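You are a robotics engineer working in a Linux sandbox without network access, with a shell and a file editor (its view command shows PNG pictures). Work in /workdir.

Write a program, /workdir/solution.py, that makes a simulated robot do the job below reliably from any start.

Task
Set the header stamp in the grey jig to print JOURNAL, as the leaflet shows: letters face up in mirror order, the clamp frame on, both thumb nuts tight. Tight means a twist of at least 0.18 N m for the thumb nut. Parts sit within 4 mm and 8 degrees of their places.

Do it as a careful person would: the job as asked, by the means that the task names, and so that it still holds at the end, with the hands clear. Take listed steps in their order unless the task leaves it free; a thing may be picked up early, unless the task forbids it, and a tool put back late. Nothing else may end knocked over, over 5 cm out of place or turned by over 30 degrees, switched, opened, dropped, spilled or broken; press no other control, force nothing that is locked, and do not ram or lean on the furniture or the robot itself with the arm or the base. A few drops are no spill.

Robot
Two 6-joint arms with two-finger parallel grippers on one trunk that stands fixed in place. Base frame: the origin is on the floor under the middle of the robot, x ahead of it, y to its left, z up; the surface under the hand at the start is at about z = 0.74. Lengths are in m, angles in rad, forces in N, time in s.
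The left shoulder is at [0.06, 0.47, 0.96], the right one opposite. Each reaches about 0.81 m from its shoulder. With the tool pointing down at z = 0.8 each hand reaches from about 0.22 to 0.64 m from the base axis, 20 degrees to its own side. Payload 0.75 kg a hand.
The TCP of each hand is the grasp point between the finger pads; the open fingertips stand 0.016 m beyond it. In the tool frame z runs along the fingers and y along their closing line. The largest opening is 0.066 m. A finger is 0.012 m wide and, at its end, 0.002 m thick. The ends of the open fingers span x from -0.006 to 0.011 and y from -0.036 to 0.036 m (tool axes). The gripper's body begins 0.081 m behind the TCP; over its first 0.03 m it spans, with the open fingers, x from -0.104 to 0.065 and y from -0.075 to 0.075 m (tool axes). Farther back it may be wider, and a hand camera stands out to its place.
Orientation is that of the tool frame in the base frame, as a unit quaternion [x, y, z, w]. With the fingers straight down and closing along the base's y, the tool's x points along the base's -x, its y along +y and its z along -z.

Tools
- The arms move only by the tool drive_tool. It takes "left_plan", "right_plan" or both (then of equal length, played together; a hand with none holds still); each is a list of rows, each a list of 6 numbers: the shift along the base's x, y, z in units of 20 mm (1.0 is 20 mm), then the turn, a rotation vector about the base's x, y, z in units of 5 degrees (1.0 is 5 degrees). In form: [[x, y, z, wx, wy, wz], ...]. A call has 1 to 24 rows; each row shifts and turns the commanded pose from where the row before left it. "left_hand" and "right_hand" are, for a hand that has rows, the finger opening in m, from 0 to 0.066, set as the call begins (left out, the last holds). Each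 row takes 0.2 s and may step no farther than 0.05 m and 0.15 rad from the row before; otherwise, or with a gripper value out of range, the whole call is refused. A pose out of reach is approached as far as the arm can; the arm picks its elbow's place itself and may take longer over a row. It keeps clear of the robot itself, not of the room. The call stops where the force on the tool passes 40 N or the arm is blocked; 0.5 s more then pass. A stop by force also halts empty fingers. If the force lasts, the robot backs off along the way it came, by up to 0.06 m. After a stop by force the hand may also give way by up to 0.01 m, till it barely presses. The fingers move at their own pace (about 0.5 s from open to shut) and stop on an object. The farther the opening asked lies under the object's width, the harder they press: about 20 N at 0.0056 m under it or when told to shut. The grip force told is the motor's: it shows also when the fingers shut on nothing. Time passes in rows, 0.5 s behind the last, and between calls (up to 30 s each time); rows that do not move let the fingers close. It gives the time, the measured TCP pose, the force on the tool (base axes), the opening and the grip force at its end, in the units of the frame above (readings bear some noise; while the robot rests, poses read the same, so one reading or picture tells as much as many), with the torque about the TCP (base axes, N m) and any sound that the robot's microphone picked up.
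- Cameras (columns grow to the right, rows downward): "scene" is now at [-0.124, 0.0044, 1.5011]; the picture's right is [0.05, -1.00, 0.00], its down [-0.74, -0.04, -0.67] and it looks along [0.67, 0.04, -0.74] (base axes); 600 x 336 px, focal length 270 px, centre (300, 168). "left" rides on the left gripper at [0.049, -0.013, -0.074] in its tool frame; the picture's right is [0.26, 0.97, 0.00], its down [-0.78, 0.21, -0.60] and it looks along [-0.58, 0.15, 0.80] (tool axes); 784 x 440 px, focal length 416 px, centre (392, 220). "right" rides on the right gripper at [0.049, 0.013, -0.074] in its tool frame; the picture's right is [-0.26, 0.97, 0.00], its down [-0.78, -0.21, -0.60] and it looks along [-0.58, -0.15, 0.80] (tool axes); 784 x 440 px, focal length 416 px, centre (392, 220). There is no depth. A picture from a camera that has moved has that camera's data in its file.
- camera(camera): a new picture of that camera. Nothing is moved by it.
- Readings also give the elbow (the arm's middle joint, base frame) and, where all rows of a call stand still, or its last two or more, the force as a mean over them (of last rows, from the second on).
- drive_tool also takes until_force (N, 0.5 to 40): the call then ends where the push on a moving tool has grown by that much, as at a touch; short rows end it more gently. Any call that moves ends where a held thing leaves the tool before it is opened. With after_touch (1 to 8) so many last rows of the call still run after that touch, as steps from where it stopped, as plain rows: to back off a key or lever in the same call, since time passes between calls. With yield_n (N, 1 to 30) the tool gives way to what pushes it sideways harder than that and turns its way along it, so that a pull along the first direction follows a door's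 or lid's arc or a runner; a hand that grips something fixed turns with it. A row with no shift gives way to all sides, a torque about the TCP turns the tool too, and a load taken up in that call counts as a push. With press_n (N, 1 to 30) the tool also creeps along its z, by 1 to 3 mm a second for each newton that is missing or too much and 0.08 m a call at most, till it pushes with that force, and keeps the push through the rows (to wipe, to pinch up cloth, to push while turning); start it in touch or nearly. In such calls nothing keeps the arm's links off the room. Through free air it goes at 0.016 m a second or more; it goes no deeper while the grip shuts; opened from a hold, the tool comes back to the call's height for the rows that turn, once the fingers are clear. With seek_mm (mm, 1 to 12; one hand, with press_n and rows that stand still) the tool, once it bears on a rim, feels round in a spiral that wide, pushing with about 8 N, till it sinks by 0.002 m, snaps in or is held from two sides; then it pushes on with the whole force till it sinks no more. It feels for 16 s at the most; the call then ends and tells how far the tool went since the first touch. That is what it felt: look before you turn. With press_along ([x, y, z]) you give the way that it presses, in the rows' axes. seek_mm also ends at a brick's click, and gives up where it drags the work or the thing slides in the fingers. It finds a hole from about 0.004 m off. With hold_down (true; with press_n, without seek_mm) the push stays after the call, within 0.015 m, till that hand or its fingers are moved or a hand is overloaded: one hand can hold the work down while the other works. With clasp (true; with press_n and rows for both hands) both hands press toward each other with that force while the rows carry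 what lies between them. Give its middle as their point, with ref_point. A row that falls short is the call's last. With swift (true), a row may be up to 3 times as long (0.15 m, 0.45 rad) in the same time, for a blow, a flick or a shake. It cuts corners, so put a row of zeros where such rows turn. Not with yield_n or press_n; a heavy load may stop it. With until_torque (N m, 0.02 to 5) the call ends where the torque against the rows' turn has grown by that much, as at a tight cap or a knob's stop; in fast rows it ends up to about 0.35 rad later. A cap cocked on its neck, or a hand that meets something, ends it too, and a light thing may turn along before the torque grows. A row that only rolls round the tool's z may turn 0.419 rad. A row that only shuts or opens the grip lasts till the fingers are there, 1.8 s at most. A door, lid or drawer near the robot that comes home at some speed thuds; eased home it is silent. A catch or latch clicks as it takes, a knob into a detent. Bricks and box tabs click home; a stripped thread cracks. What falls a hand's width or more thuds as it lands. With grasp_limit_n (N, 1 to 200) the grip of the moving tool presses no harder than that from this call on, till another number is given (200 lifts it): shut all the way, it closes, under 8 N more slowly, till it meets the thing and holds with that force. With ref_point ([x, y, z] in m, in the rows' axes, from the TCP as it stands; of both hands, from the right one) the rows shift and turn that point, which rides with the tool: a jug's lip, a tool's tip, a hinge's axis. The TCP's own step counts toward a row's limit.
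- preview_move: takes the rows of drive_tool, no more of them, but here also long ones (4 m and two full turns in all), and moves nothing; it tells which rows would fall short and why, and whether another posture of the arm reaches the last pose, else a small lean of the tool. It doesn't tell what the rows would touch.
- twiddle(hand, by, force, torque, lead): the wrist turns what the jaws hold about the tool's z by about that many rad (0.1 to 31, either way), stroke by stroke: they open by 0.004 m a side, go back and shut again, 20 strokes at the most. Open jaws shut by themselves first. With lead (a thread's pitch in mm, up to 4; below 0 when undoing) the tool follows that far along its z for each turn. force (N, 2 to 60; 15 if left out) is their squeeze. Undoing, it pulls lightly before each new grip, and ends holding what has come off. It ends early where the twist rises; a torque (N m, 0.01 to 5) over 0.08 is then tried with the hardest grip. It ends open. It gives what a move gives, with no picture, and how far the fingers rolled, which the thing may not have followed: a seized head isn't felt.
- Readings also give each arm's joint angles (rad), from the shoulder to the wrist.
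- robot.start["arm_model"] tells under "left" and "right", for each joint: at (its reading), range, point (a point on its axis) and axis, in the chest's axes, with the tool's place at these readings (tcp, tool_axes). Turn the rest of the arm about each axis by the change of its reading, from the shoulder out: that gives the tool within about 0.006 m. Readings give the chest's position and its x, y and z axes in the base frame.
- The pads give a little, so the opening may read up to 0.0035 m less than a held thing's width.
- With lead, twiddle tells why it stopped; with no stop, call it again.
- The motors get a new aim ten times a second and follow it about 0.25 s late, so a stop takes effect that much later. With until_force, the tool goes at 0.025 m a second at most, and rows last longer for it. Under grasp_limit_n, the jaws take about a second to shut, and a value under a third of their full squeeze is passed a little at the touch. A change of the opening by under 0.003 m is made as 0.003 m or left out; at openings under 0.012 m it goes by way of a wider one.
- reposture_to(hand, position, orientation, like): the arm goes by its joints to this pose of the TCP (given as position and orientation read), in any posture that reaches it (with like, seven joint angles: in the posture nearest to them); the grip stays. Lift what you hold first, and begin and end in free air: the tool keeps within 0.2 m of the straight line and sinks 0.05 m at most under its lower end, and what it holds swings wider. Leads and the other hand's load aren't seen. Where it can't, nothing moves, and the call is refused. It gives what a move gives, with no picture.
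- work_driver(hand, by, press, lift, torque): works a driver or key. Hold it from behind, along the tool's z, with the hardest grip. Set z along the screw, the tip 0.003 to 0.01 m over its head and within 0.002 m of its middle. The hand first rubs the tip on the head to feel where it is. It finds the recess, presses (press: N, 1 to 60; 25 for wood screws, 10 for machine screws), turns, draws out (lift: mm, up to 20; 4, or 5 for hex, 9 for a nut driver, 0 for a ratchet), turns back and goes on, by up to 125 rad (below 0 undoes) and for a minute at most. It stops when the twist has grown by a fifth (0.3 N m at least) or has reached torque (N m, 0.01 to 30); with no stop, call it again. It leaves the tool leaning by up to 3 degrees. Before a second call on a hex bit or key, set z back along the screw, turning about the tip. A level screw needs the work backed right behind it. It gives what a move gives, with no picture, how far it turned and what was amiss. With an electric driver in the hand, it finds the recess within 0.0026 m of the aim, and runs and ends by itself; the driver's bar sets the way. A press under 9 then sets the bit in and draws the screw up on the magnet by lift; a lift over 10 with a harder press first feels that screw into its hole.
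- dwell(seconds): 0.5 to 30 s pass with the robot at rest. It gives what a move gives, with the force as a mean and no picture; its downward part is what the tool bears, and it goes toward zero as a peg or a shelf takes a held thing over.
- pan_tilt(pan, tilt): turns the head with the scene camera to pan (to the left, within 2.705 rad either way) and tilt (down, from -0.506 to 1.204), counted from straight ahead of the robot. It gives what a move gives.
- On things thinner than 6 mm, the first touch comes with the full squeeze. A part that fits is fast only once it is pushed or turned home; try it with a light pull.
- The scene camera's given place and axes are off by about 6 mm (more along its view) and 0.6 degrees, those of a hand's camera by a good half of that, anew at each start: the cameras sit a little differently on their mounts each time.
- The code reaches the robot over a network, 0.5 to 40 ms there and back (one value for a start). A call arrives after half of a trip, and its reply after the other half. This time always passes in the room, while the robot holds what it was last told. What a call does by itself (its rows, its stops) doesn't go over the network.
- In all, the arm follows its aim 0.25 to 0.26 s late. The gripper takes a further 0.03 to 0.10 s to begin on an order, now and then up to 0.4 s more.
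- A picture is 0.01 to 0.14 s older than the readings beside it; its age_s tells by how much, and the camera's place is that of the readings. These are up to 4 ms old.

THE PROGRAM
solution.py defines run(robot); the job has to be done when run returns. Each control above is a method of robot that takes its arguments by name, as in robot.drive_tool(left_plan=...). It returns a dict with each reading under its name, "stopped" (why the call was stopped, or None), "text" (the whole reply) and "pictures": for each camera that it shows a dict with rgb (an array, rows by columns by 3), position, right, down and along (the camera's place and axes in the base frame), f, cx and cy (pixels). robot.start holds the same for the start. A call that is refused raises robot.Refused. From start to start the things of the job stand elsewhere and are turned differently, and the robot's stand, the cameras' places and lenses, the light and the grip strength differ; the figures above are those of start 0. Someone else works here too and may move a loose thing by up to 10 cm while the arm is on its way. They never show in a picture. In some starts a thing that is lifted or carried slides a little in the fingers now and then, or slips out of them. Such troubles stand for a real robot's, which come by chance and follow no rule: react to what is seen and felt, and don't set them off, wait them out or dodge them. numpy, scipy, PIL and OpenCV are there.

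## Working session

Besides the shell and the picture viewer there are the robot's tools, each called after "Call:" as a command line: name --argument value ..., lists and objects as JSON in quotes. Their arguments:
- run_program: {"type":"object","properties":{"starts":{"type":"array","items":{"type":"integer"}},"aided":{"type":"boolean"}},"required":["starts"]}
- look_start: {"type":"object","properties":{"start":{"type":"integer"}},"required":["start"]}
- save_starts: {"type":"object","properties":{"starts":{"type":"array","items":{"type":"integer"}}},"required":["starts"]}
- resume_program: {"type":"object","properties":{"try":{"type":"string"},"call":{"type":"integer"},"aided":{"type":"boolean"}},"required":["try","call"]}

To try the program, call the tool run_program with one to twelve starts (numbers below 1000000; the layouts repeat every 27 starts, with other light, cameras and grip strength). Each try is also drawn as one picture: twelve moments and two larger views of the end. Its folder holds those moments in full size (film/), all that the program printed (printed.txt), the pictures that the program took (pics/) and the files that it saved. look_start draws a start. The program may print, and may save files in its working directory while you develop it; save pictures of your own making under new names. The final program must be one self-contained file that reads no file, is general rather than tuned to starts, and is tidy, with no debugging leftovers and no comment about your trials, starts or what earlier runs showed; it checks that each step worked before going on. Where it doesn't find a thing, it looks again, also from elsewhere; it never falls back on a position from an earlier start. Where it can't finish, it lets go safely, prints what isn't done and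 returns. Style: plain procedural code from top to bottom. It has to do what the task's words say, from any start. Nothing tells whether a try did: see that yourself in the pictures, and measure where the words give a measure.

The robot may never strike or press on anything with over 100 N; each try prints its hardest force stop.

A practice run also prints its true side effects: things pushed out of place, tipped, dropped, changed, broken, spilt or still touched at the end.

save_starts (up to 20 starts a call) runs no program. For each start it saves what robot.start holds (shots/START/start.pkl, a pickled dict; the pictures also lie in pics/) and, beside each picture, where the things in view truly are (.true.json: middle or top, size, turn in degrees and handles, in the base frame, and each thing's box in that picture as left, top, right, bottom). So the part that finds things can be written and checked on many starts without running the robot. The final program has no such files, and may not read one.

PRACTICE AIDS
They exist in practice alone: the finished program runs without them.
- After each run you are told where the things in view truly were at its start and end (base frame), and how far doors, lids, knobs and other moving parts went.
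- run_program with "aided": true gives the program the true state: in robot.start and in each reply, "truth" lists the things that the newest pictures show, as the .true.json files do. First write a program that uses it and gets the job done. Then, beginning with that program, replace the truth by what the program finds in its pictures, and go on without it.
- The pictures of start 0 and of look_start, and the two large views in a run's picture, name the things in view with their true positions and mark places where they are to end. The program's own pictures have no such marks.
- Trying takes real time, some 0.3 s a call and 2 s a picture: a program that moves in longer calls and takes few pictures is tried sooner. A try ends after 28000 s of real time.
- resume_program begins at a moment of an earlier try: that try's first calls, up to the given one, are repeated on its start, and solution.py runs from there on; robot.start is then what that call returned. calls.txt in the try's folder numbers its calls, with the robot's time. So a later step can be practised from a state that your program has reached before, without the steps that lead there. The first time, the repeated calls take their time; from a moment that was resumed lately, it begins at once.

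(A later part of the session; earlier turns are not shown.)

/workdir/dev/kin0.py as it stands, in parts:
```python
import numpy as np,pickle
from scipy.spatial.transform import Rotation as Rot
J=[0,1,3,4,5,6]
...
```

```bash
cd /workdir; mkdir -p src; cat > src/a_geom.py <<'E'
from types import SimpleNamespace as Bag

import cv2
import numpy as np
from scipy.spatial.transform import Rotation

TABLE = 740.0
X, Y, Z = np.eye(3)


# ---------------------------------------------------------------- poses (4 x 4, in mm)

def pose(p=(0, 0, 0), R=None):
    T = np.eye(4)
    T[:3, 3] = p
    if R is not None:
        T[:3, :3] = R
    return T


def turn(axis, degrees):
    return Rotation.from_rotvec(np.radians(degrees) * np.asarray(axis, float)).as_matrix()


def inv(T):
    return pose(-T[:3, :3].T @ T[:3, 3], T[:3, :3].T)


def carry(T, points):
    return np.asarray(points, float) @ T[:3, :3].T + T[:3, 3]


def moved(T, step):
    """T shifted by step[:3] and turned about its own origin by step[3:], both in outer axes."""
    step = np.r_[step, np.zeros(6 - len(step))]
    return pose(T[:3, 3] + step[:3], Rotation.from_rotvec(step[3:]).as_matrix() @ T[:3, :3])


def between(A, B):
    """The step that takes pose A to pose B."""
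    return np.r_[B[:3, 3] - A[:3, 3], Rotation.from_matrix(B[:3, :3] @ A[:3, :3].T).as_rotvec()]


def norm(v):
    return np.linalg.norm(v, axis=-1)


def yaw_of(T):
    return np.degrees(np.arctan2(T[1, 0] - T[0, 1], T[0, 0] + T[1, 1]))


def lean_of(T):
    return np.degrees(np.arccos(np.clip(T[2, 2], -1, 1)))


def spread(shift, lean, yaw=None):
    """Covariance of a pose step from its deviations in mm and degrees."""
    return np.diag(np.r_[np.ones(3) * shift, np.radians([lean, lean, lean if yaw is None else yaw])] ** 2)
E
cat > src/c_vision.py <<'E'


# ---------------------------------------------------------------- fitting shapes to pictures

def project(view, points):
    c = carry(inv(view.cam), points)
    return view.f * c[..., :2] / np.maximum(c[..., 2:], 1.0) + view.centre


def rays(view, pixels):
    pixels = np.asarray(pixels, float)
    return np.concatenate([(pixels - view.centre) / view.f, np.ones(pixels.shape[:-1] + (1,))], -1) @ view.cam[:3, :3].T


def on_level(view, pixels, z):
    d = rays(view, pixels)
    return view.cam[:3, 3] + d * ((z - view.cam[2, 3]) / np.minimum(d[..., 2], -1e-3))[..., None]


def sample(image, pixels):
    pixels = pixels.astype(np.float32)
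    flat = pixels.reshape(len(pixels), -1, 2)
    out = cv2.remap(image, flat, None, cv2.INTER_LINEAR, borderMode=cv2.BORDER_REPLICATE)
    return out.reshape(pixels.shape[:-1] + image.shape[2:])


def in_view(view, pixels):
    u, v = np.round(pixels).astype(int).reshape(-1, 2).T
    h, w = view.free.shape
    ok = (u >= 2) & (u < w - 2) & (v >= 2) & (v < h - 2)
    ok[ok] = view.free[v[ok], u[ok]]
    return ok.reshape(pixels.shape[:-1])


def cast(shape, T, eye, directions):
    """Where rays from the eye first meet a shape (inf where they miss), and its colour there."""
    o = carry(inv(T), eye)
    d = directions @ T[:3, :3]
    d = np.where(np.abs(d) < 1e-9, 1e-9, d)
    depth, colour = np.full(len(d), np.inf), np.zeros((len(d), 3))
    for low, high, radius, (top, side) in shape.solids:
        a, b = (low - o) / d, (high - o) / d
        near, far = np.minimum(a, b), np.maximum(a, b)
        if radius:
            e = o[:2] - (low + high)[:2] / 2
            aa, bb = (d[:, :2] ** 2).sum(1), d[:, :2] @ e
            square = bb ** 2 - aa * (e @ e - radius ** 2)
            root = np.sqrt(np.abs(square)) * np.sign(square)
            near[:, :2], far[:, :2] = ((-bb - root) / aa)[:, None], ((-bb + root) / aa)[:, None]
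        enter = near.max(1)
        hit = (enter < far.min(1)) & (enter > 0) & (enter < depth)
        depth[hit] = enter[hit]
        colour[hit] = np.where((near[hit, 2] >= enter[hit])[:, None], top, side)
    for z, ink, paint in shape.prints:
        reach = (z - o[2]) / d[:, 2]
        cell = np.round((o[:2] + d[:, :2] * np.clip(reach, -1e4, 1e4)[:, None]) * INK + len(ink) / 2).astype(int)
        hit = (reach > 0) & (reach < depth) & ((cell >= 0) & (cell < len(ink))).all(1)
        hit[hit] = ink[cell[hit, 1], cell[hit, 0]] > 0
        depth[hit], colour[hit] = reach[hit], paint
    return depth, colour


def seen_edges(view, shape, T, others=()):
    """The points on a shape's edges that the view can show, with their tangents, in the shape's axes."""
    eye = view.cam[:3, 3]
    points, tangents = [shape.points], [shape.tangents]
    for low, high, radius, _ in shape.solids:
        if radius:
            middle = (low + high) / 2
            e = (carry(inv(T), eye) - middle)[:2]
            for side in (-1, 1):
                a = np.arctan2(e[1], e[0]) + side * np.arccos(min(1.0, radius / (norm(e) + 1e-9)))
                z = np.arange(low[2] + 1, high[2] - 0.9, 1.5)
                points.append(np.outer(z, Z) + [middle[0] + radius * np.cos(a), middle[1] + radius * np.sin(a), 0])
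                tangents.append(np.tile(Z, (len(z), 1)))
    points, tangents = np.vstack(points), np.vstack(tangents)
    world = carry(T, points)
    ok = in_view(view, project(view, world)) & (carry(inv(view.cam), world)[:, 2] > 25)
    points, tangents, d = points[ok], tangents[ok], world[ok] - eye
    ok = np.ones(len(d), bool)
    for other, place in [(shape, T), *others]:
        ok &= cast(other, place, eye, d)[0] > 1 - 0.6 / norm(d)
    return points[ok], tangents[ok]


def edge_steps(view, T, points, tangents):
    """Pixels and normals of edge points, and how a step of the pose moves each along its normal."""
    world = carry(T, points)
    pixels = project(view, world)
    along = project(view, world + 0.2 * tangents @ T[:3, :3].T) - pixels
    along /= norm(along)[:, None] + 1e-9
    normals = np.c_[-along[:, 1], along[:, 0]]
    c = carry(inv(view.cam), world)
    slope = np.c_[normals, -(normals * c[:, :2]).sum(1) / c[:, 2]] * view.f / c[:, 2:] @ view.cam[:3, :3].T
    return pixels, normals, np.c_[slope, np.cross(world - T[:3, 3], slope)]


def nearest_edges(view, pixels, normals, reach):
    """For each point the offset to the likeliest picture edge along its normal, and that edge's weight."""
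    offsets = np.arange(-np.ceil(reach) - 1, np.ceil(reach) + 1.1, 0.5)
    line = pixels[:, None] + offsets[None, :, None] * normals[:, None]
    across = np.c_[-normals[:, 1], normals[:, 0]][:, None]
    profile = sum(sample(view.tone, line + k * across) for k in (-1.5, 0, 1.5)) / 3
    rise = norm(profile[:, 2:] - profile[:, :-2])
    offsets, inner = offsets[2:-2], rise[:, 1:-1]
    peak = (inner >= rise[:, :-2]) & (inner > rise[:, 2:]) & in_view(view, line[:, 2:-2])
    worth = peak * inner / (inner + 8 * view.grain) * np.exp(-0.5 * (offsets / (0.7 * reach)) ** 2)
    k, n = worth.argmax(1), np.arange(len(pixels))
    a, b, c = rise[n, k], rise[n, k + 1], rise[n, k + 2]
    found = offsets[k] + 0.25 * np.clip((a - c) / np.minimum(a - 2 * b + c, -1e-6), -1, 1)
    return found, np.where(worth[n, k] > 0, b ** 2 / (b ** 2 + (2.5 * view.grain) ** 2), 0)


def fit_edges(view, shape, T, guess, doubt, others=(), reaches=(5, 4, 3, 2.5, 2, 1.5, 1.5)):
    """Refines pose T so that the shape's edges lie on the picture's. guess and doubt are its prior."""
    prior = np.linalg.inv(doubt)
    fit = Bag(pose=T, score=0.0, count=0, known=np.zeros((6, 6)))
    for n, reach in enumerate(reaches):
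        if n % 3 == 0:
            points, tangents = seen_edges(view, shape, fit.pose, others)
            if len(points) < 12:
                return Bag(pose=T, score=0.0, count=0, known=np.zeros((6, 6)))
        pixels, normals, J = edge_steps(view, fit.pose, points, tangents)
        offset, strength = nearest_edges(view, pixels, normals, reach)
        step = np.zeros(6)
        for _ in range(4):
            rest = offset - J @ step
            w = strength / (1 + (rest / (0.4 * reach)) ** 2) ** 2 / (1 + reach ** 2 / 2)
            fit.known = J.T * w @ J
            step = np.linalg.solve(fit.known + prior, J.T @ (w * offset) - prior @ between(guess, fit.pose))
        fit.pose = moved(fit.pose, step)
        fit.score, fit.count = float(np.mean(strength * np.exp(-0.5 * (rest / 0.8) ** 2))), len(points)
    return fit


def painted(view, shape, T, others, ground):
    """Points spread over a shape's picture and a border round it, with the colours expected there."""
    outline = project(view, carry(T, shape.points))
    low, high = outline.min(0), outline.max(0)
    border = 0.12 * (high - low).min() + 3
    low, high = np.maximum(low - border, 0), np.minimum(high + border, view.free.shape[::-1])
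    if (high - low).min() < 6:
        return np.zeros((0, 3)), np.zeros((0, 3))
    pixels = low + np.random.default_rng(0).random((2500, 2)) * (high - low)
    pixels = pixels[in_view(view, pixels)]
    eye, d = view.cam[:3, 3], rays(view, pixels)
    depth, colour = cast(shape, T, eye, d)
    on = np.isfinite(depth)
    if on.sum() < 20:
        return np.zeros((0, 3)), np.zeros((0, 3))
    apart, nearest = cKDTree(pixels[on]).query(pixels)
    depth, colour[~on] = depth[on][nearest], ground if ground is not None else 0
    keep = on | ((apart < border) & (ground is not None))
    for other, place in others:
        keep &= cast(other, place, eye, d)[0] > np.where(on, depth, 1e9)
    return carry(inv(T), eye + d * depth[:, None])[keep][:450], colour[keep][:450]


def channels(rgb):
    """Lightness, redness and yellowness on a logarithmic scale."""
    mix = np.array([[0.15, 1, 0.3], [0.25, -1, 0.7], [0.05, 0, -1]], np.float32)
    return np.log(np.asarray(rgb, np.float32) + 14) @ mix


def likeness(view, image, points, colours, poses):
    """How well the picture shows these colours at these points, for each pose (1 at best)."""
    pixels = project(view, np.einsum("hij,nj->hni", poses[:, :3, :3], points) + poses[:, None, :3, 3])
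    w = in_view(view, pixels)[..., None].astype(np.float32)
    seen, wanted, n = sample(image, pixels), channels(colours)[None], w.sum(1, keepdims=True) + 1e-3
    seen, wanted = w * (seen - (w * seen).sum(1, keepdims=True) / n), w * (wanted - (w * wanted).sum(1, keepdims=True) / n)
    size = np.sqrt((seen ** 2).sum((1, 2)) * (wanted ** 2).sum((1, 2))) + 1e-3
    return (seen * wanted).sum((1, 2)) / size * np.sqrt(w.mean((1, 2)))


def match_colours(view, shape, guess, doubt, others, ground):
    """Searches round the guess for the pose at which the shape's colours match the picture best."""
    rng = np.random.default_rng(1)
    prior, middle, width = np.linalg.inv(doubt), np.zeros(6), 1.5 * doubt
    for n, (count, blur) in enumerate(((900, 2), (350, 2), (250, 1), (200, 1), (200, 0), (200, 0))):
        if n % 2 == 0:
            points, colours = painted(view, shape, moved(guess, middle), others, ground)
            if len(points) < 40:
                return guess
        steps = middle + rng.standard_normal((count, 6)) @ np.linalg.cholesky(width).T
        poses = np.tile(guess, (count, 1, 1))
        poses[:, :3, 3] += steps[:, :3]
        poses[:, :3, :3] = Rotation.from_rotvec(steps[:, 3:]).as_matrix() @ guess[:3, :3]
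        worth = likeness(view, view.colours[blur], points, colours, poses) - 0.002 * (steps @ prior * steps).sum(1)
        best = steps[np.argsort(-worth)[:20]]
        weights = np.linspace(1, 0.2, 20) ** 2
        middle, width = np.average(best, 0, weights), 1.2 * np.cov(best.T, aweights=weights) + 0.03 * width
    return moved(guess, middle)


def locate(view, shape, guess, doubt, others=(), ground=WOOD, search=True):
    """The pose of a shape in a view, with how well its edges (score) and colours (alike) agree."""
    starts = [guess] + ([match_colours(view, shape, guess, doubt, others, ground)] if search else [])
    fits = [fit_edges(view, shape, T, guess, doubt, others) for T in starts]
    for fit in fits:
        points, colours = painted(view, shape, fit.pose, others, ground)
        fit.alike = float(likeness(view, view.colours[0], points, colours, fit.pose[None])[0]) if len(points) >= 40 else 0.0
    return max(fits, key=lambda fit: fit.score + fit.alike)


def finger_mask(view, tool, gap):
    """True where the fingers leave the view free."""
    hidden = np.zeros(view.rgb.shape[:2], np.uint8)
    for side in (-1, 1):
        for part in FINGER_PARTS:
            corners = project(view, carry(tool, (part + [0, gap / 2, 0]) * [1, side, 1]))
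            cv2.fillConvexPoly(hidden, cv2.convexHull(np.round(np.clip(corners, -4000, 4000)).astype(np.int32)), 1)
    return cv2.dilate(hidden, np.ones((7, 7), np.uint8)) == 0


def new_view(picture, cam):
    rgb = np.asarray(picture["rgb"], np.float32)
    view = Bag(rgb=rgb, cam=cam, f=picture["f"], centre=np.array([picture["cx"], picture["cy"]]) - 0.5)
    view.tone = cv2.GaussianBlur(np.sqrt(rgb + 8), (0, 0), 0.7)
    view.grain = max(0.035, float(np.median(norm(np.diff(view.tone[::3], axis=1)))))
    view.colours = [cv2.GaussianBlur(channels(rgb), (0, 0), blur) for blur in (1.0, 2.0, 4.0)]
    view.free = np.ones(rgb.shape[:2], bool)
    return view
E
sed -i 's/^from scipy.spatial.transform import Rotation/from scipy.spatial import cKDTree\nfrom scipy.spatial.transform import Rotation/' src/a_geom.py
cat > dev/shapes0.py <<'E'
INK=5
WOOD=(195,150,100)
BRASS=((165,125,40),(115,70,18)); GREY=((75,80,90),(55,58,62)); WALNUT=((105,72,58),(70,45,32)); STEEL=((185,185,190),(165,165,168))
BLACK=((52,55,63),(38,39,42)); BEECH=((170,135,95),(125,95,62)); WHITE=((205,200,195),(170,160,150)); RED=(175,42,42)
def box(x,y,z,paint):
    lo,hi=np.array([x if np.ndim(x) else (-x,x),y if np.ndim(y) else (-y,y),z],float).T
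    return np.minimum(lo,hi),np.maximum(lo,hi),0,paint
def post(y,r,z,paint): return np.array([-r,y-r,z[0]],float),np.array([r,y+r,z[1]],float),r,paint
def line(a,b,n):
    a,b=np.array(a,float),np.array(b,float);k=(np.arange(n)+.5)[:,None]/n
    return a+k*(b-a),np.tile((b-a)/norm(b-a),(n,1))
def rect(x,y,z,nx,ny): return [line((-x,s*y,z),(x,s*y,z),nx) for s in (-1,1) if nx]+[line((s*x,-y,z),(s*x,y,z),ny) for s in (-1,1) if ny]
def ups(x,y,z0,z1,n): return [line((a*x,b*y,z0),(a*x,b*y,z1),n) for a in (-1,1) for b in (-1,1)]
def ring(y,r,z,n):
    a=np.arange(n)*2*np.pi/n;return np.c_[r*np.cos(a),y+r*np.sin(a),z+0*a],np.c_[-np.sin(a),np.cos(a),0*a]
def shape(solids,edges,prints=()): return Bag(solids=solids,points=np.vstack([e[0] for e in edges]),tangents=np.vstack([e[1] for e in edges]),prints=prints)
D0=dict(rx=19.,ry=61.5,rz=38.,bz=32.,ix=14.7,iy=57.2,tx=16.,ty=58.5,sy=92.,cr=11.,cz=38.,jx=31.,jy=115.,jz=20.,ty2=139.,tx2=11.,tz=4.,by=129.,br=4.5,bz2=7.,
  fx=20.,fy=106.,fz=8.,slx=10.4,sly=57.2,hr=3.6,hy=92.)
def stamp(d):
    d=Bag(**d);S=[box(d.jx,d.jy,(0,d.jz),GREY),box(22.3,106.3,(d.jz,d.bz),WALNUT),box(d.tx2,d.ty2,(0,d.tz),GREY)]
    E=rect(d.rx,d.ry,d.rz,16,40)+rect(d.rx,d.ry,d.bz,12,30)+ups(d.rx,d.ry,d.bz,d.rz,3)+rect(d.ix,d.iy,d.bz,12,30)+rect(d.jx,d.jy,d.jz,14,40)+rect(d.tx2,d.ty2,d.tz,7,0)
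    for s in (-1,1):
        S+=[box((s*d.ix,s*d.rx),d.ry,(d.bz,d.rz),BRASS),box(d.rx,(s*d.iy,s*d.ry),(d.bz,d.rz),BRASS),post(s*92,d.cr,(d.bz,d.cz),BRASS),post(s*92,3,(d.cz,57),STEEL),post(s*d.by,d.br,(d.tz,d.bz2),STEEL)]
        E+=[ring(s*d.sy,d.cr,d.cz,28),ring(s*d.sy,d.cr,d.bz,28),ring(s*d.by,d.br,d.bz2,12)]+[line((a*d.tx2,s*117,d.tz),(a*d.tx2,s*137,d.tz),6) for a in (-1,1)]
    return shape(S,E)
def frame(d):
    d=Bag(**d);S=[];E=[]
    for z in (0,d.fz): E+=rect(d.fx,d.fy,z,14,50)+rect(d.slx,d.sly,z,8,30)
    E+=ups(d.fx,d.fy,0,d.fz,3)
    for s in (-1,1):
        S+=[box((s*d.slx,s*d.fx),d.fy,(0,d.fz),BLACK),box(d.fx,(s*d.sly,s*d.fy),(0,d.fz),BLACK)];E+=[ring(s*d.hy,d.hr,d.fz,14)]
    return shape(S,E)
FINGER_PARTS=[np.array([[5,0,16.5],[-5,0,16.5],[5,2,16.5],[-5,2,16.5],[21,0,-45],[-18,0,-45],[21,21,-45],[-18,21,-45]],float),
  np.array([[x,y,z] for y in (0,26) for x,z in ((20,-43),(25.5,-48),(28,-55),(27,-62),(-10,-62),(-10,-45))],float)]
E
cat > dev/vis.py <<'E'
import json,pickle,sys,time,glob
def loadpic(f):
    d=json.load(open(f[:-4]+'.json'));d['rgb']=cv2.imread(f)[:,:,::-1];return d
def camof(d): return pose(np.array(d['position'])*1000,Rotation.from_matrix(np.array([d['right'],d['down'],d['along']]).T).as_matrix())
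def draw(view,items,sc=1,crop=None,others=()):
    im=cv2.resize(np.ascontiguousarray(view.rgb[:,:,::-1]).astype(np.uint8),None,fx=sc,fy=sc,interpolation=cv2.INTER_CUBIC)
    cs,_=cv2.findContours((~view.free).astype(np.uint8),cv2.RETR_LIST,cv2.CHAIN_APPROX_SIMPLE);cv2.polylines(im,[c*sc for c in cs],True,(255,0,255),1)
    for k,(sh,T) in enumerate(items):
        P,_=seen_edges(view,sh,T,[i for j,i in enumerate(items) if j!=k])
        for u in (project(view,carry(T,P))+.5)*sc-.5: cv2.circle(im,tuple(int(x) for x in np.round(u*16)),14,[(0,255,0),(255,255,0),(0,255,255)][k%3],-1,cv2.LINE_AA,4)
    if crop is not None: im=im[crop[1]*sc:crop[3]*sc,crop[0]*sc:crop[2]*sc]
    return im
def sheet(ims,cols,out):
    h=max(i.shape[0] for i in ims);w=max(i.shape[1] for i in ims);M=np.zeros((-(-len(ims)//cols)*h,cols*w,3),np.uint8)
    for k,i in enumerate(ims): M[k//cols*h:k//cols*h+i.shape[0],k%cols*w:k%cols*w+i.shape[1]]=i
    cv2.imwrite(out,M)
np.set_printoptions(precision=2,suppress=True,linewidth=200)
def fmt(s): return np.round(np.r_[s[:3],np.degrees(s[3:])],2)
E
cat > /tmp/t1.py <<'E'
for f in ('src/a_geom.py','dev/shapes0.py','src/c_vision.py','dev/vis.py'): exec(open(f).read())
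ST=stamp(D0);FR=frame(D0);out=[];ims=[]
for run,y0,fr in (('005_start25',20,pose((556,15,754),turn(Z,1))),('004_start0',-30,pose((584,-6,754)))):
  L=pickle.load(open(f'runs/{run}/log.pkl','rb'))
  for k,(tag,r) in enumerate(L):
    if not(isinstance(tag,str) and tag.startswith('pic')):continue
    h=list(r['pictures'])[0]
    if h=='scene':continue
    pic=r['pictures'][h];last=r['last'];tool=pose(np.array(last[h+'_position'])*1000,Rotation.from_quat(last[h+'_orientation']).as_matrix())
    v=new_view(pic,camof(pic));v.free=finger_mask(v,tool,last[h+'_finger_gap']*1000)
    g=pose((465,y0,740));t=time.time()
    if len(seen_edges(v,ST,g)[0])<120: continue
    f=locate(v,ST,g,spread(6,2.0));dt=time.time()-t
    cam=g@inv(f.pose)@v.cam
    print(run,k,h,f'{f.score:.2f} {f.alike:.2f} {f.count} {dt:.2f}s g{v.grain:.3f}',fmt(between(v.cam,cam)))
    ff=locate(v,FR,f.pose@inv(g)@fr,spread(1,.3,.5),[(ST,f.pose)])
    out.append(dict(run=run,k=k,h=h,pic=pic,tool=tool,last=last,st=f,fr=ff,g=g,cam=cam))
    ims.append(draw(v,[(ST,f.pose),(FR,ff.pose)]))
pickle.dump(out,open('/tmp/fits.pkl','wb'))
sheet([ims[i] for i in (0,25,27,28,33,-4)],2,'v/a.png')
E
python3 /tmp/t1.py
```

```text
005_start25 3 right 0.70 0.87 324 0.69s g0.057 [ 1.35 -6.01 -3.89 -0.48  1.58 -0.6 ]
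005_start25 10 right 0.66 0.85 324 0.38s g0.056 [ 1.4  -7.04 -5.21  0.32  1.62 -0.56]
005_start25 15 right 0.64 0.85 331 0.39s g0.057 [ 0.94 -6.93 -5.09  0.28  1.58 -0.59]
005_start25 20 right 0.54 0.84 333 0.42s g0.057 [ 0.43 -8.68 -7.61  1.55  1.14 -0.63]
005_start25 25 right 0.62 0.86 334 0.40s g0.057 [ 1.24 -6.83 -4.54  0.15  1.49 -0.58]
005_start25 30 right 0.63 0.82 308 0.38s g0.058 [ 1.54 -6.64 -3.13 -0.17  1.42 -0.52]
005_start25 35 right 0.68 0.81 343 0.39s g0.059 [ 2.04 -6.63 -3.4  -0.08  1.59 -0.49]
005_start25 40 right 0.68 0.84 340 0.42s g0.058 [ 1.82 -7.01 -3.58 -0.15  1.54 -0.52]
005_start25 45 right 0.68 0.88 324 0.39s g0.057 [ 1.53 -5.7  -3.04 -0.65  1.54 -0.53]
005_start25 50 right 0.64 0.88 334 0.39s g0.057 [ 1.32 -6.99 -5.37  0.34  1.51 -0.58]
005_start25 55 right 0.54 0.86 357 0.39s g0.058 [ 1.39 -8.22 -4.36  0.63  1.52 -0.49]
005_start25 60 right 0.64 0.85 336 0.47s g0.057 [ 1.55 -6.55 -5.06  0.09  1.65 -0.59]
005_start25 65 right 0.70 0.87 326 0.39s g0.057 [ 1.72 -5.93 -3.55 -0.58  1.63 -0.57]
005_start25 73 right 0.72 0.89 334 0.43s g0.058 [ 1.9  -6.22 -3.05 -0.52  1.47 -0.76]
005_start25 78 right 0.60 0.85 335 0.39s g0.058 [ 1.45 -6.53 -4.78  0.22  1.54 -0.62]
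005_start25 83 right 0.60 0.84 335 0.41s g0.056 [ 1.17 -5.96 -5.82  0.49  1.6  -0.65]
005_start25 88 right 0.64 0.87 322 0.39s g0.057 [ 1.19 -7.73 -5.46  0.35  1.46 -0.6 ]
005_start25 93 right 0.65 0.85 326 0.46s g0.057 [ 1.27 -5.9  -2.83 -0.62  1.52 -0.55]
005_start25 98 right 0.65 0.87 321 0.41s g0.057 [ 1.56 -7.35 -5.78  0.42  1.6  -0.6 ]
005_start25 100 right 0.70 0.86 320 0.39s g0.055 [ 1.74 -5.9  -4.25 -0.37  1.6  -0.58]
005_start25 102 right 0.67 0.86 303 0.39s g0.053 [ 2.69 -7.37 -5.16  0.32  2.07 -0.5 ]
005_start25 104 right 0.67 0.87 198 0.38s g0.050 [-1.54 -7.33 -2.1  -0.49  0.06 -0.14]
005_start25 108 right 0.67 0.88 138 0.38s g0.049 [ 1.45 -7.67 -4.28  0.18  1.51 -0.6 ]
005_start25 110 right 0.69 0.86 323 0.38s g0.057 [ 1.68 -6.17 -4.1  -0.36  1.69 -0.59]
005_start25 112 right 0.65 0.87 456 0.40s g0.058 [ 1.81 -4.11 -0.81 -0.85  1.29 -0.81]
005_start25 114 right 0.62 0.82 307 0.49s g0.055 [ 0.99 -4.99 -3.99 -0.29  1.78 -0.28]
005_start25 116 right 0.55 0.87 328 0.40s g0.048 [-5.11 -2.79 -3.41 -0.82 -1.38 -0.61]
005_start25 118 right 0.65 0.82 332 0.40s g0.047 [ 1.84 -1.96  3.21 -0.6   1.27 -1.07]
005_start25 124 right 0.66 0.80 226 0.38s g0.044 [-2.02  0.4   1.45 -1.84  0.16 -1.23]
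005_start25 126 right 0.87 0.62 126 0.38s g0.059 [ 3.76  4.37 -0.44 -2.44  0.9  -1.42]
005_start25 128 right 0.72 0.69 284 0.53s g0.059 [ 3.76  5.42 -2.02 -2.65  1.65 -0.46]
005_start25 130 right 0.53 0.71 187 0.43s g0.058 [ 3.43  5.33 -2.6  -0.87  2.7  -0.22]
005_start25 136 right 0.62 0.83 390 0.41s g0.050 [  3.91   1.51 -13.     1.69   0.47   1.32]
005_start25 141 left 0.55 0.86 197 0.39s g0.055 [-6.58 -4.84  5.7   1.23 -0.69 -0.33]
005_start25 147 left 0.70 0.69 222 0.42s g0.059 [-0.34 -8.54 -0.63  1.46 -0.2  -1.66]
005_start25 149 left 0.63 0.73 234 0.42s g0.050 [ 1.97 -5.65  0.52  0.25 -0.33 -2.45]
005_start25 151 left 0.59 0.74 193 0.41s g0.050 [ 1.02 -5.63  0.63  0.31 -0.61 -2.11]
005_start25 153 left 0.62 0.71 164 0.38s g0.048 [ 6.61 -4.8  -6.14  0.16  1.92 -2.03]
005_start25 155 left 0.58 0.74 186 0.44s g0.047 [ 1.05 -7.71  0.58  1.02 -0.59 -2.41]
005_start25 157 left 0.59 0.73 209 0.42s g0.048 [ 1.35 -8.06  0.48  1.14 -0.5  -2.49]
005_start25 159 left 0.62 0.69 241 0.39s g0.047 [ 0.84 -7.66  1.01  0.89 -0.7  -2.62]
005_start25 161 left 0.56 0.73 236 0.38s g0.050 [ 4.21 -6.63 -1.92  0.81  0.61 -2.02]
004_start0 11 right 0.54 0.83 422 0.60s g0.049 [-0.28  0.96 -0.15 -0.74  0.77  1.79]
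004_start0 13 right 0.50 0.87 197 0.40s g0.046 [ 2.16  0.23  1.43 -0.27  1.25  1.45]
004_start0 15 right 0.57 0.88 235 0.51s g0.047 [-2.89  0.71  0.68 -0.22 -0.29  0.72]
004_start0 17 right 0.64 0.84 180 0.39s g0.044 [-1.22 -0.67 -2.87 -1.24  1.18  2.  ]
004_start0 21 right 0.62 0.89 180 0.39s g0.055 [-2.47 -3.19 -6.04  0.99 -0.1   0.99]
004_start0 25 right 0.58 0.88 430 0.43s g0.059 [ 1.97 -5.21 -1.48  0.84  1.88  1.54]
004_start0 27 right 0.68 0.72 337 0.40s g0.062 [-2.14 -4.15 -1.22  0.15  0.24  1.71]
004_start0 33 left 0.52 0.68 157 0.38s g0.072 [-14.11  -0.83  -2.79  -0.15  -1.47  -0.29]
```

View /workdir/v/a.png

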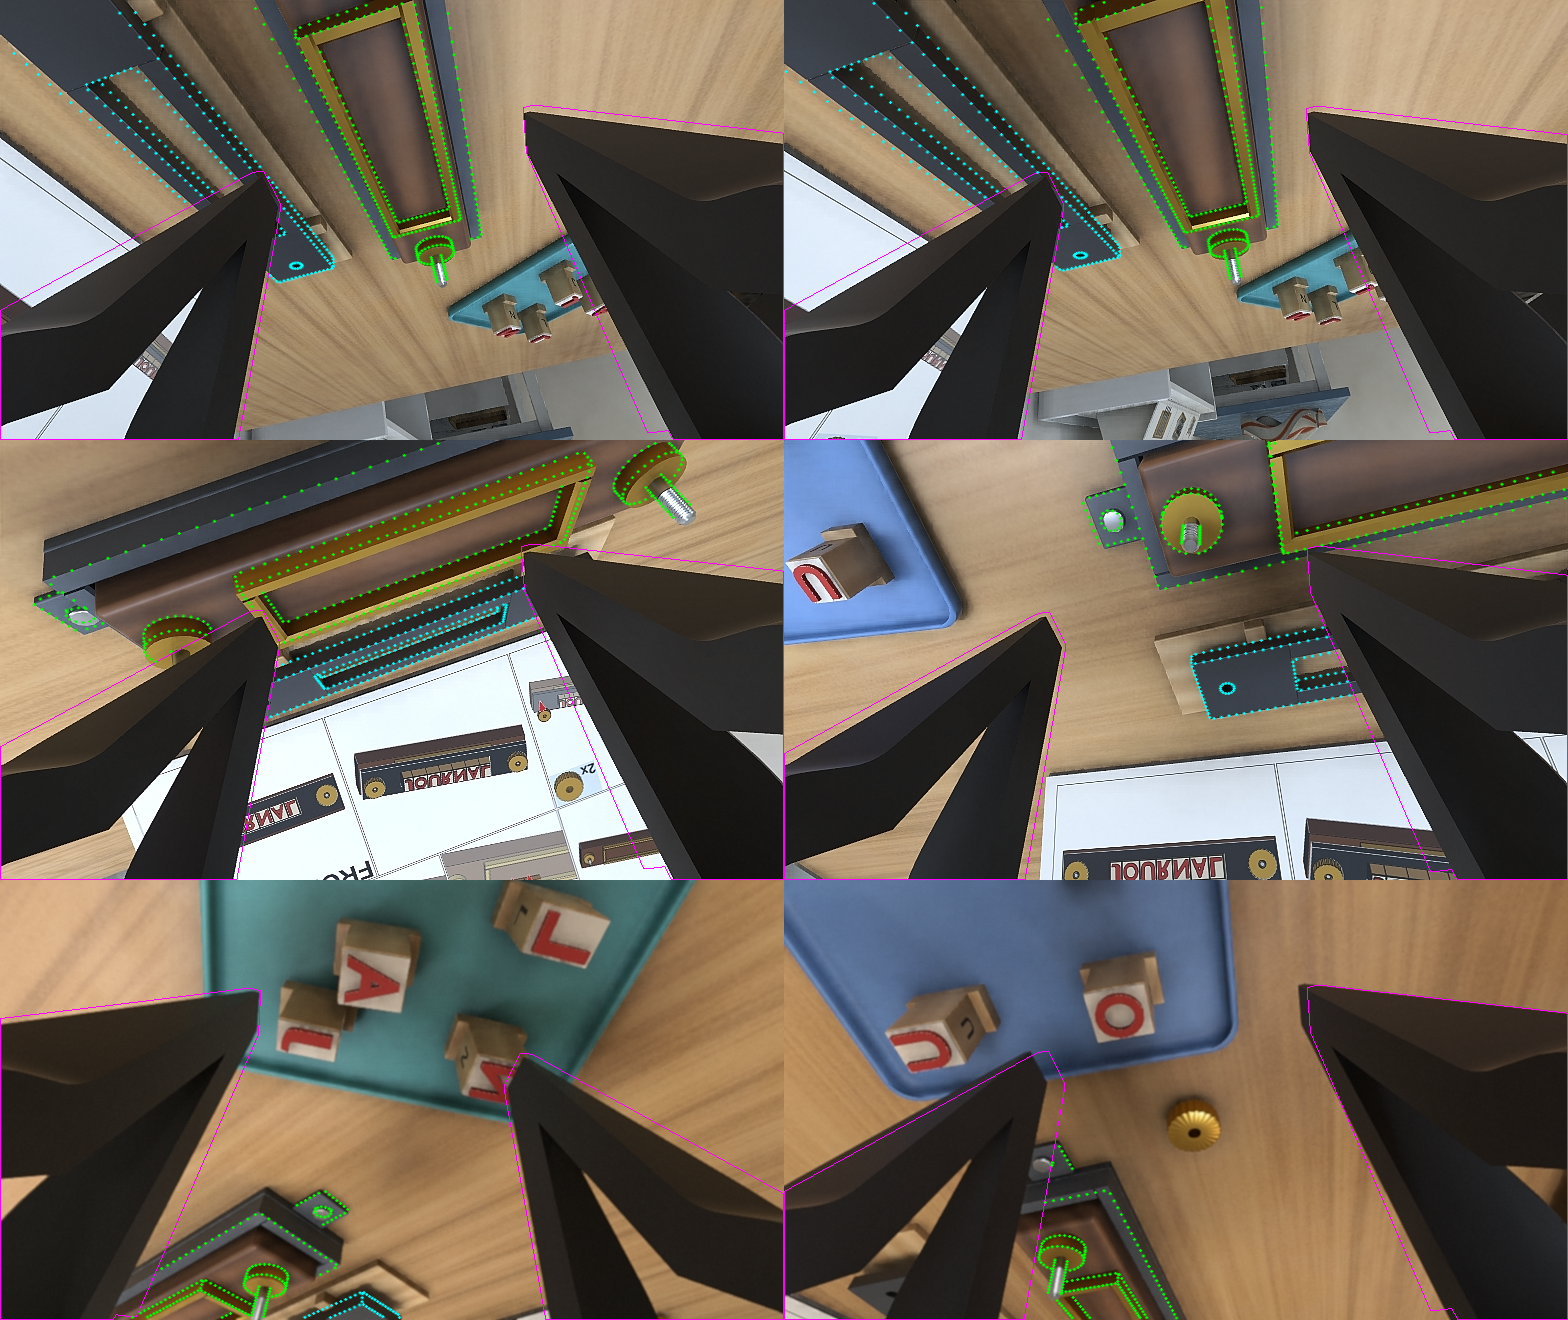

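```bash
cd /workdir; cat > dev/ba.py <<'E'
def seen_idx(view,sh,T,others):
    w=carry(T,sh.points);ok=in_view(view,project(view,w))&(carry(inv(view.cam),w)[:,2]>25);d=w-view.cam[:3,3]
    for o,p in [(sh,T),*others]: ok&=cast(o,p,view.cam[:3,3],d)[0]>1-.6/norm(d)
    return np.flatnonzero(ok)
def bundle(views,build,D,free,reaches,prior=None,camprior=(8,3)):
    """build(D)->list of (shape,pose). views get their cam refined."""
    cam0=[v.cam.copy() for v in views];n=len(free)
    for reach in reaches:
        items=build(D);base=[carry(T,s.points) for s,T in items];dP=[]
        for k in free:
            dP.append([(carry(T,s.points)-b)/0.01 for (s,T),b in zip(build({**D,k:D[k]+0.01}),base)])
        rows=[];
        for vi,v in enumerate(views):
            for ii,(s,T) in enumerate(items):
                if hasattr(v,'only') and ii not in v.only: continue
                idx=seen_idx(v,s,T,[it for j,it in enumerate(items) if j!=ii and (not hasattr(v,'only') or j in v.only)])
                if len(idx)<3: continue
                px,nr,J=edge_steps(v,T,s.points[idx],s.tangents[idx]);off,st=nearest_edges(v,px,nr,reach)
                A=np.zeros((len(idx),n+6*len(views)))
                for k in range(n): A[:,k]=(J[:,:3]*dP[k][ii][idx]).sum(1)
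                A[:,n+6*vi:n+6*vi+6]=-np.c_[J[:,:3],np.cross(base[ii][idx]-v.cam[:3,3],J[:,:3])]
                rows.append((A,off,st))
        A,off,st=[np.concatenate(x) for x in zip(*rows)];x=np.zeros(A.shape[1])
        Pd=np.r_[[1/2.0**2]*n,np.tile(1/np.diag(spread(*camprior)),len(views))];x0=np.r_[np.zeros(n),np.concatenate([between(v.cam,c) for v,c in zip(views,cam0)])]
        for it in range(6):
            r=off-A@x;w=st/(1+(r/(.4*reach))**2)**2;H=A.T*w@A+np.diag(Pd);x=np.linalg.solve(H,A.T@(w*off)+Pd*x0)
        for k in range(n): D[free[k]]+=x[k]
        for vi,v in enumerate(views): v.cam=moved(v.cam,x[n+6*vi:][:6])
        print(reach,'med',np.median(np.abs(r)).round(3),'in',np.mean(np.abs(r)<.7).round(3))
    sd=np.sqrt(np.diag(np.linalg.inv(H)))[:n]
    print(' '.join(f'{k}={D[k]:.2f}({s:.2f})' for k,s in zip(free,sd)))
    return D
E
cat > /tmp/t2.py <<'E'
for f in ('src/a_geom.py','dev/shapes0.py','src/c_vision.py','dev/vis.py','dev/ba.py'): exec(open(f).read())
out=[o for o in pickle.load(open('/tmp/fits.pkl','rb')) if o['run']=='005_start25' and o['h']=='right' and o['k'] in (3,30,55,112,114,116,118,124,126,128,130)]
views=[]
for o in out:
    v=new_view(o['pic'],camof(o['pic']));v.free=finger_mask(v,o['tool'],66);v.free=cv2.erode(v.free.astype(np.uint8),np.ones((9,9)))>0;v.cam=o['cam'];views.append(v)
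D=dict(D0,px=556.,py=15.,pz=754.,pa=1.4)
build=lambda d:[(stamp(d),pose((465,20,740))),(frame(d),pose((d['px'],d['py'],d['pz']),turn(Z,d['pa'])))]
D=bundle(views,build,D,['rx','ry','bz','ix','iy','sy','cr','cz','jx','jy','jz','ty2','tx2','tz','by','br','bz2','fx','fz','slx','sly','hr','hy','px','py','pa','pz'],[6,6,5,4,4,3,3,2,2,2,1.5,1.5,1.5])
for o,v in zip(out,views): print(o['k'],fmt(between(camof(o['pic']),v.cam)))
pickle.dump((D,views),open('/tmp/ba.pkl','wb'))
sheet([draw(views[3],build(D),3,(250,0,550,260)),draw(views[6],build(D),3,(440,0,740,260)),draw(views[9],build(D),3,(330,150,630,410)),draw(views[10],build(D),3,(250,130,550,390))],2,'v/a.png')
E
python3 /tmp/t2.py
```

```text
6 med 0.492 in 0.611
6 med 0.261 in 0.748
5 med 0.175 in 0.839
4 med 0.143 in 0.871
4 med 0.132 in 0.878
3 med 0.123 in 0.883
3 med 0.124 in 0.887
2 med 0.109 in 0.896
2 med 0.108 in 0.899
2 med 0.108 in 0.896
1.5 med 0.104 in 0.895
1.5 med 0.103 in 0.896
1.5 med 0.103 in 0.897
rx=19.49(0.03) ry=61.93(0.08) bz=30.08(0.06) ix=15.91(0.04) iy=56.84(0.09) sy=92.14(0.10) cr=10.98(0.03) cz=38.02(0.06) jx=31.56(0.05) jy=115.67(0.13) jz=17.97(0.08) ty2=137.99(0.20) tx2=11.96(0.08) tz=3.68(0.18) by=128.03(0.19) br=4.23(0.08) bz2=7.18(0.19) fx=19.89(0.03) fz=7.45(0.05) slx=10.95(0.03) sly=57.88(0.08) hr=3.70(0.06) hy=92.14(0.10) px=555.87(0.09) py=15.10(0.11) pa=1.17(0.03) pz=754.42(0.13)
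3 [ 0.91 -5.36  2.25 -2.01  1.49 -0.63]
30 [ 1.06 -5.48  2.23 -1.96  1.41 -0.58]
55 [ 0.9  -5.5   2.1  -1.96  1.47 -0.53]
112 [ 1.33 -4.83  3.4  -1.91  1.24 -0.85]
114 [ 0.47 -5.    1.27 -1.82  1.64 -0.32]
116 [-6.79 -0.37 -3.1  -1.52 -1.59 -1.09]
118 [ 0.69  0.02  0.5  -0.94  0.89 -1.51]
124 [ 0.21  0.14  3.27 -1.7   1.11 -1.43]
126 [ 3.55  1.78  1.13 -1.4   0.83 -1.46]
128 [ 3.94  2.21  0.85 -1.28  1.68 -0.45]
130 [ 2.76  2.07  0.72 -0.66  1.98 -0.24]
```

View /workdir/v/a.png

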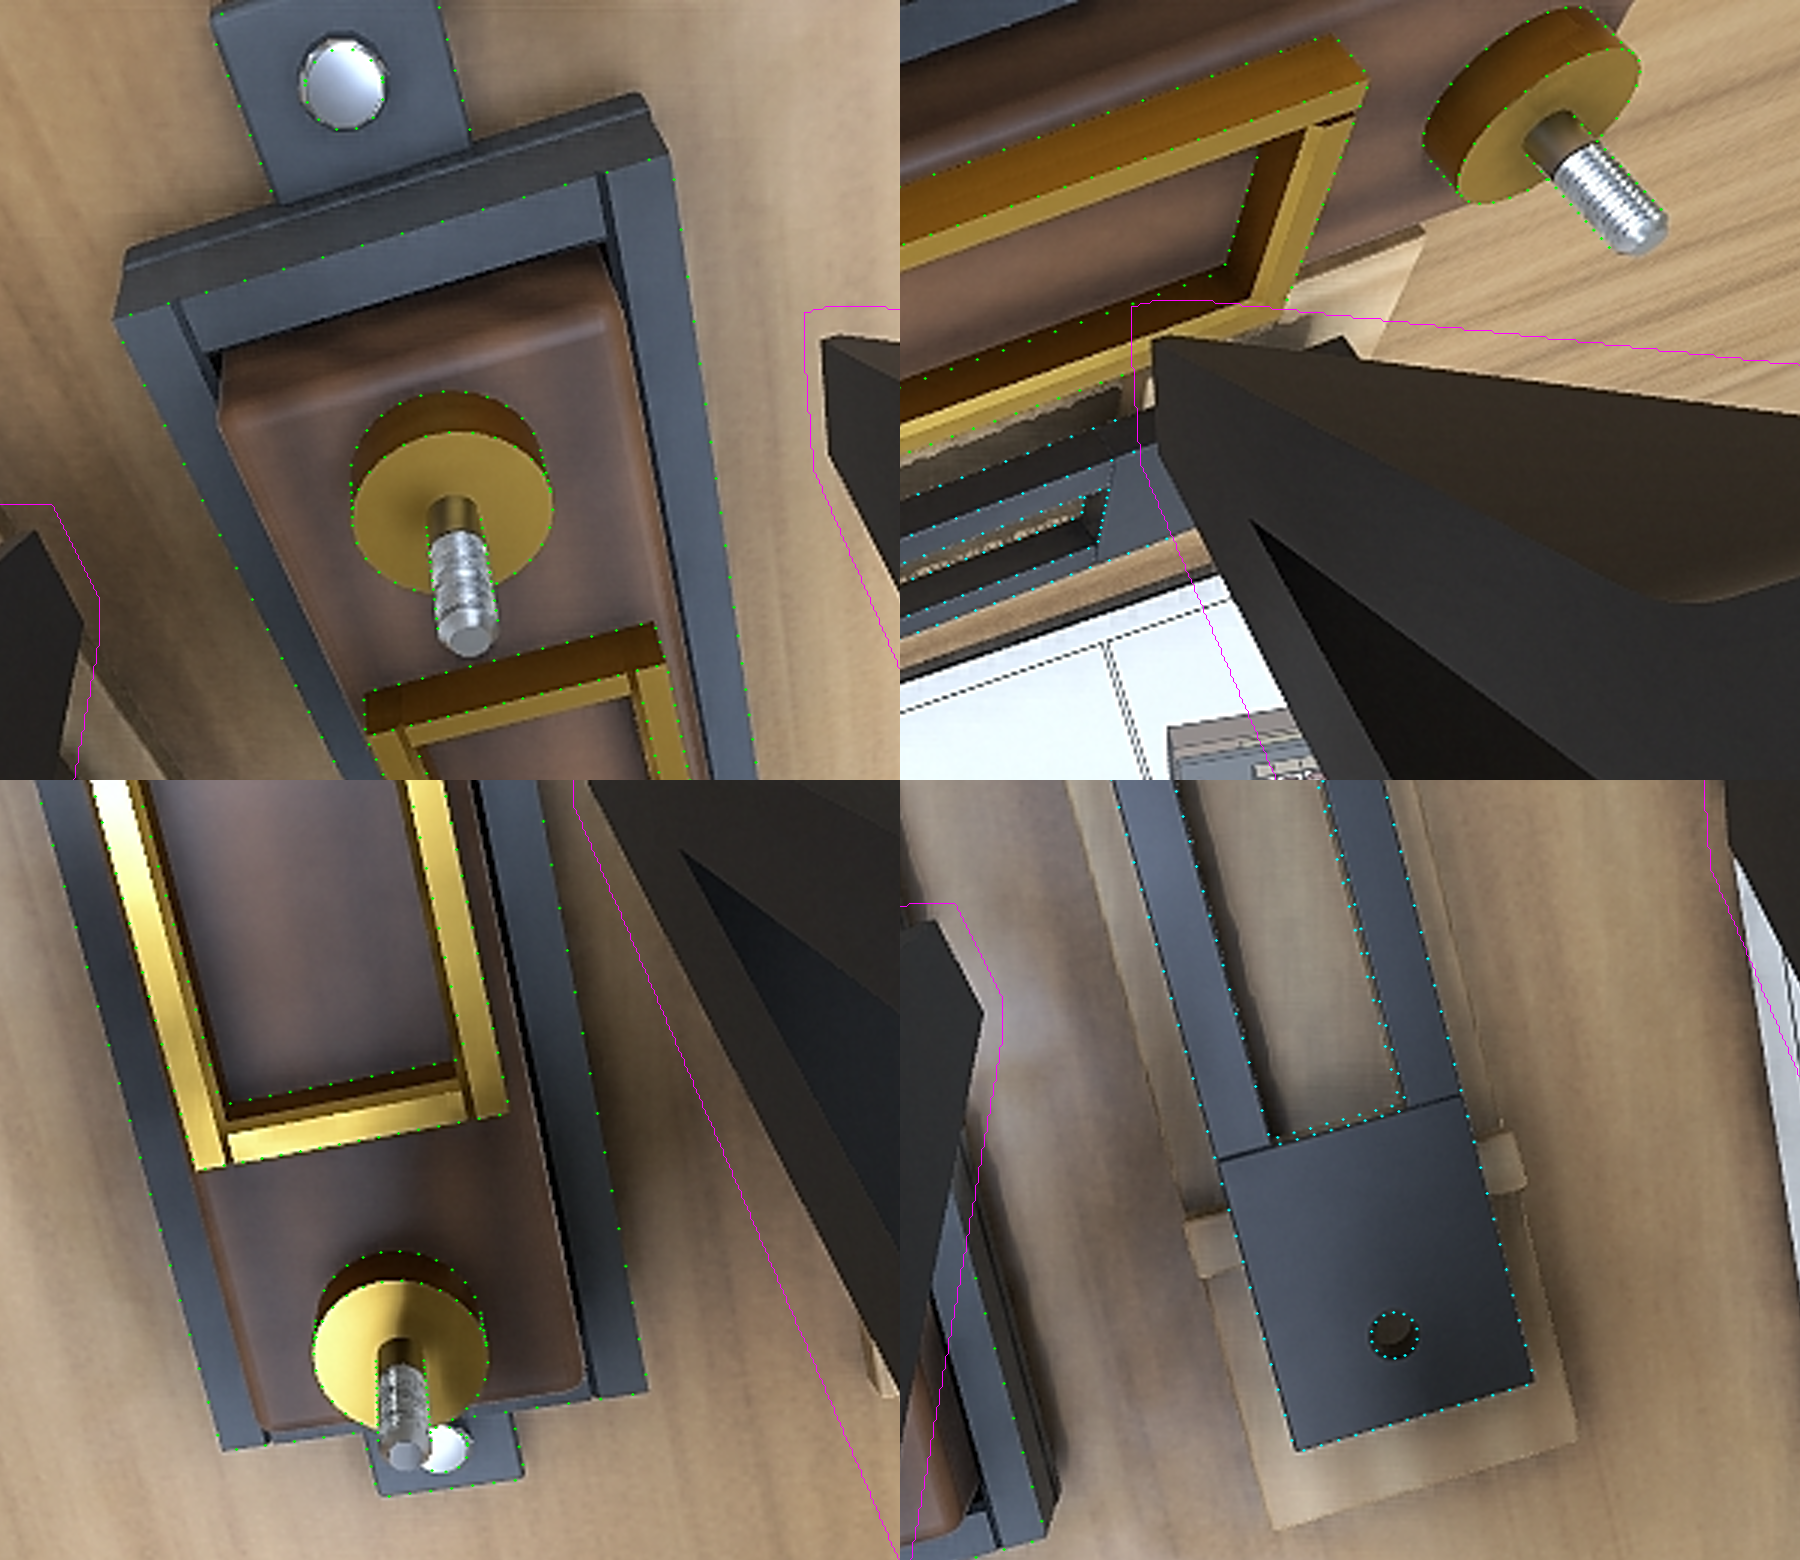

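```bash
cd /workdir; cat > /tmp/t3.py <<'E'
for f in ('src/a_geom.py','dev/shapes0.py','src/c_vision.py','dev/vis.py','dev/ba.py'): exec(open(f).read())
D,views=pickle.load(open('/tmp/ba.pkl','rb'))
D.update(ix=14.5,iy=56.9,tx=15.7,ty=58.1,chz=36.8,str=2.1,stz=58.)
def stamp2(d):
    s=stamp(d);d=Bag(**d);s.solids=[x for x in s.solids if x[3]!=BRASS or x[2]]
    for k in (-1,1): s.solids+=[box((k*d.ix,k*d.rx),d.ry,(d.bz,d.chz),BRASS),box(d.rx,(k*d.iy,k*d.ry),(d.bz,d.chz),BRASS),box((k*d.tx,k*d.rx),d.ry,(d.bz,d.rz),BRASS),box(d.rx,(k*d.ty,k*d.ry),(d.bz,d.rz),BRASS)]
    E=[(s.points,s.tangents)]+rect(d.tx,d.ty,d.rz,12,30)+rect(d.ix,d.iy,d.chz,12,30)+[ring(k*d.sy,d.str,d.stz,12) for k in (-1,1)]
    return shape(s.solids,E)
build=lambda d:[(stamp2(d),pose((465,20,740))),(frame(d),pose((d['px'],d['py'],d['pz']),turn(Z,d['pa'])))]
out=[o for o in pickle.load(open('/tmp/fits.pkl','rb')) if o['run']=='005_start25' and o['h']=='right' and o['k']==116]
v=views[5];v.cam=moved(camof(out[0]['pic']),[0,-1,1,-.03,.025,-.02]);g=pose((465,20,740));f=locate(v,build(D)[0][0],g,spread(3,1));v.cam=g@inv(f.pose)@v.cam;print(fmt(between(camof(out[0]['pic']),v.cam)),f.score)
D=bundle(views,build,D,['rx','ry','bz','ix','iy','sy','cr','cz','jx','jy','jz','ty2','tx2','tz','by','br','bz2','fx','fz','slx','sly','hr','hy','px','py','pa','pz','tx','ty','chz','str','stz'],[3,3,2,2,2,1.5,1.5,1.5])
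print(fmt(between(camof(out[0]['pic']),v.cam)))
sheet([draw(views[3],build(D),5,(350,150,500,280)),draw(views[6],build(D),5,(460,10,610,140)),draw(views[9],build(D),5,(370,200,520,330)),draw(views[7],build(D),5,(380,50,530,180))],2,'v/a.png')
v=views[10]
for n,u,z in (('bar',(345,281),754),('bar',(350,296),754),('bar',(453,248),754),('bar',(459,264),754),('rest',(366,379),746),('rest',(476,349),746)): print(n,carry(inv(build(D)[1][1]),on_level(v,u,z)))
v=views[3]
for n,u,z in (('rest',(48,127),746),('rest',(185,79),746),('rest',(48,127),744),('rest',(185,79),744)): print(n,carry(inv(build(D)[1][1]),on_level(v,u,z)))
E
python3 /tmp/t3.py
```

```text
[-0.16 -0.61  2.3  -1.46  1.33 -1.1 ] 0.9185174687036691
3 med 0.093 in 0.959
3 med 0.087 in 0.96
2 med 0.083 in 0.962
2 med 0.086 in 0.964
2 med 0.088 in 0.965
1.5 med 0.084 in 0.966
1.5 med 0.084 in 0.965
1.5 med 0.084 in 0.965
rx=19.49(0.03) ry=61.93(0.07) bz=29.97(0.04) ix=14.43(0.02) iy=56.96(0.07) sy=92.15(0.09) cr=10.97(0.03) cz=37.96(0.06) jx=31.57(0.04) jy=115.69(0.12) jz=17.92(0.06) ty2=138.01(0.18) tx2=11.96(0.07) tz=3.56(0.16) by=128.40(0.15) br=4.55(0.07) bz2=6.47(0.16) fx=19.89(0.03) fz=7.45(0.05) slx=10.94(0.03) sly=57.88(0.07) hr=3.67(0.06) hy=92.14(0.10) px=555.89(0.08) py=15.08(0.09) pa=1.18(0.03) pz=754.29(0.11) tx=15.60(0.03) ty=58.07(0.07) chz=36.55(0.05) str=1.95(0.04) stz=58.03(0.08)
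[-0.07 -0.61  2.35 -1.47  1.37 -1.08]
bar [-27.79 -69.23  -0.29]
bar [-27.4  -77.    -0.29]
bar [ 27.3  -67.8   -0.29]
bar [ 28.26 -76.33  -0.29]
rest [ -31.44 -123.     -8.29]
rest [  27.73 -124.34   -8.29]
rest [  27.19 -124.4    -8.29]
rest [ -29.54 -124.57   -8.29]
rest [  29.08 -123.79  -10.29]
rest [ -28.45 -123.97  -10.29]
```

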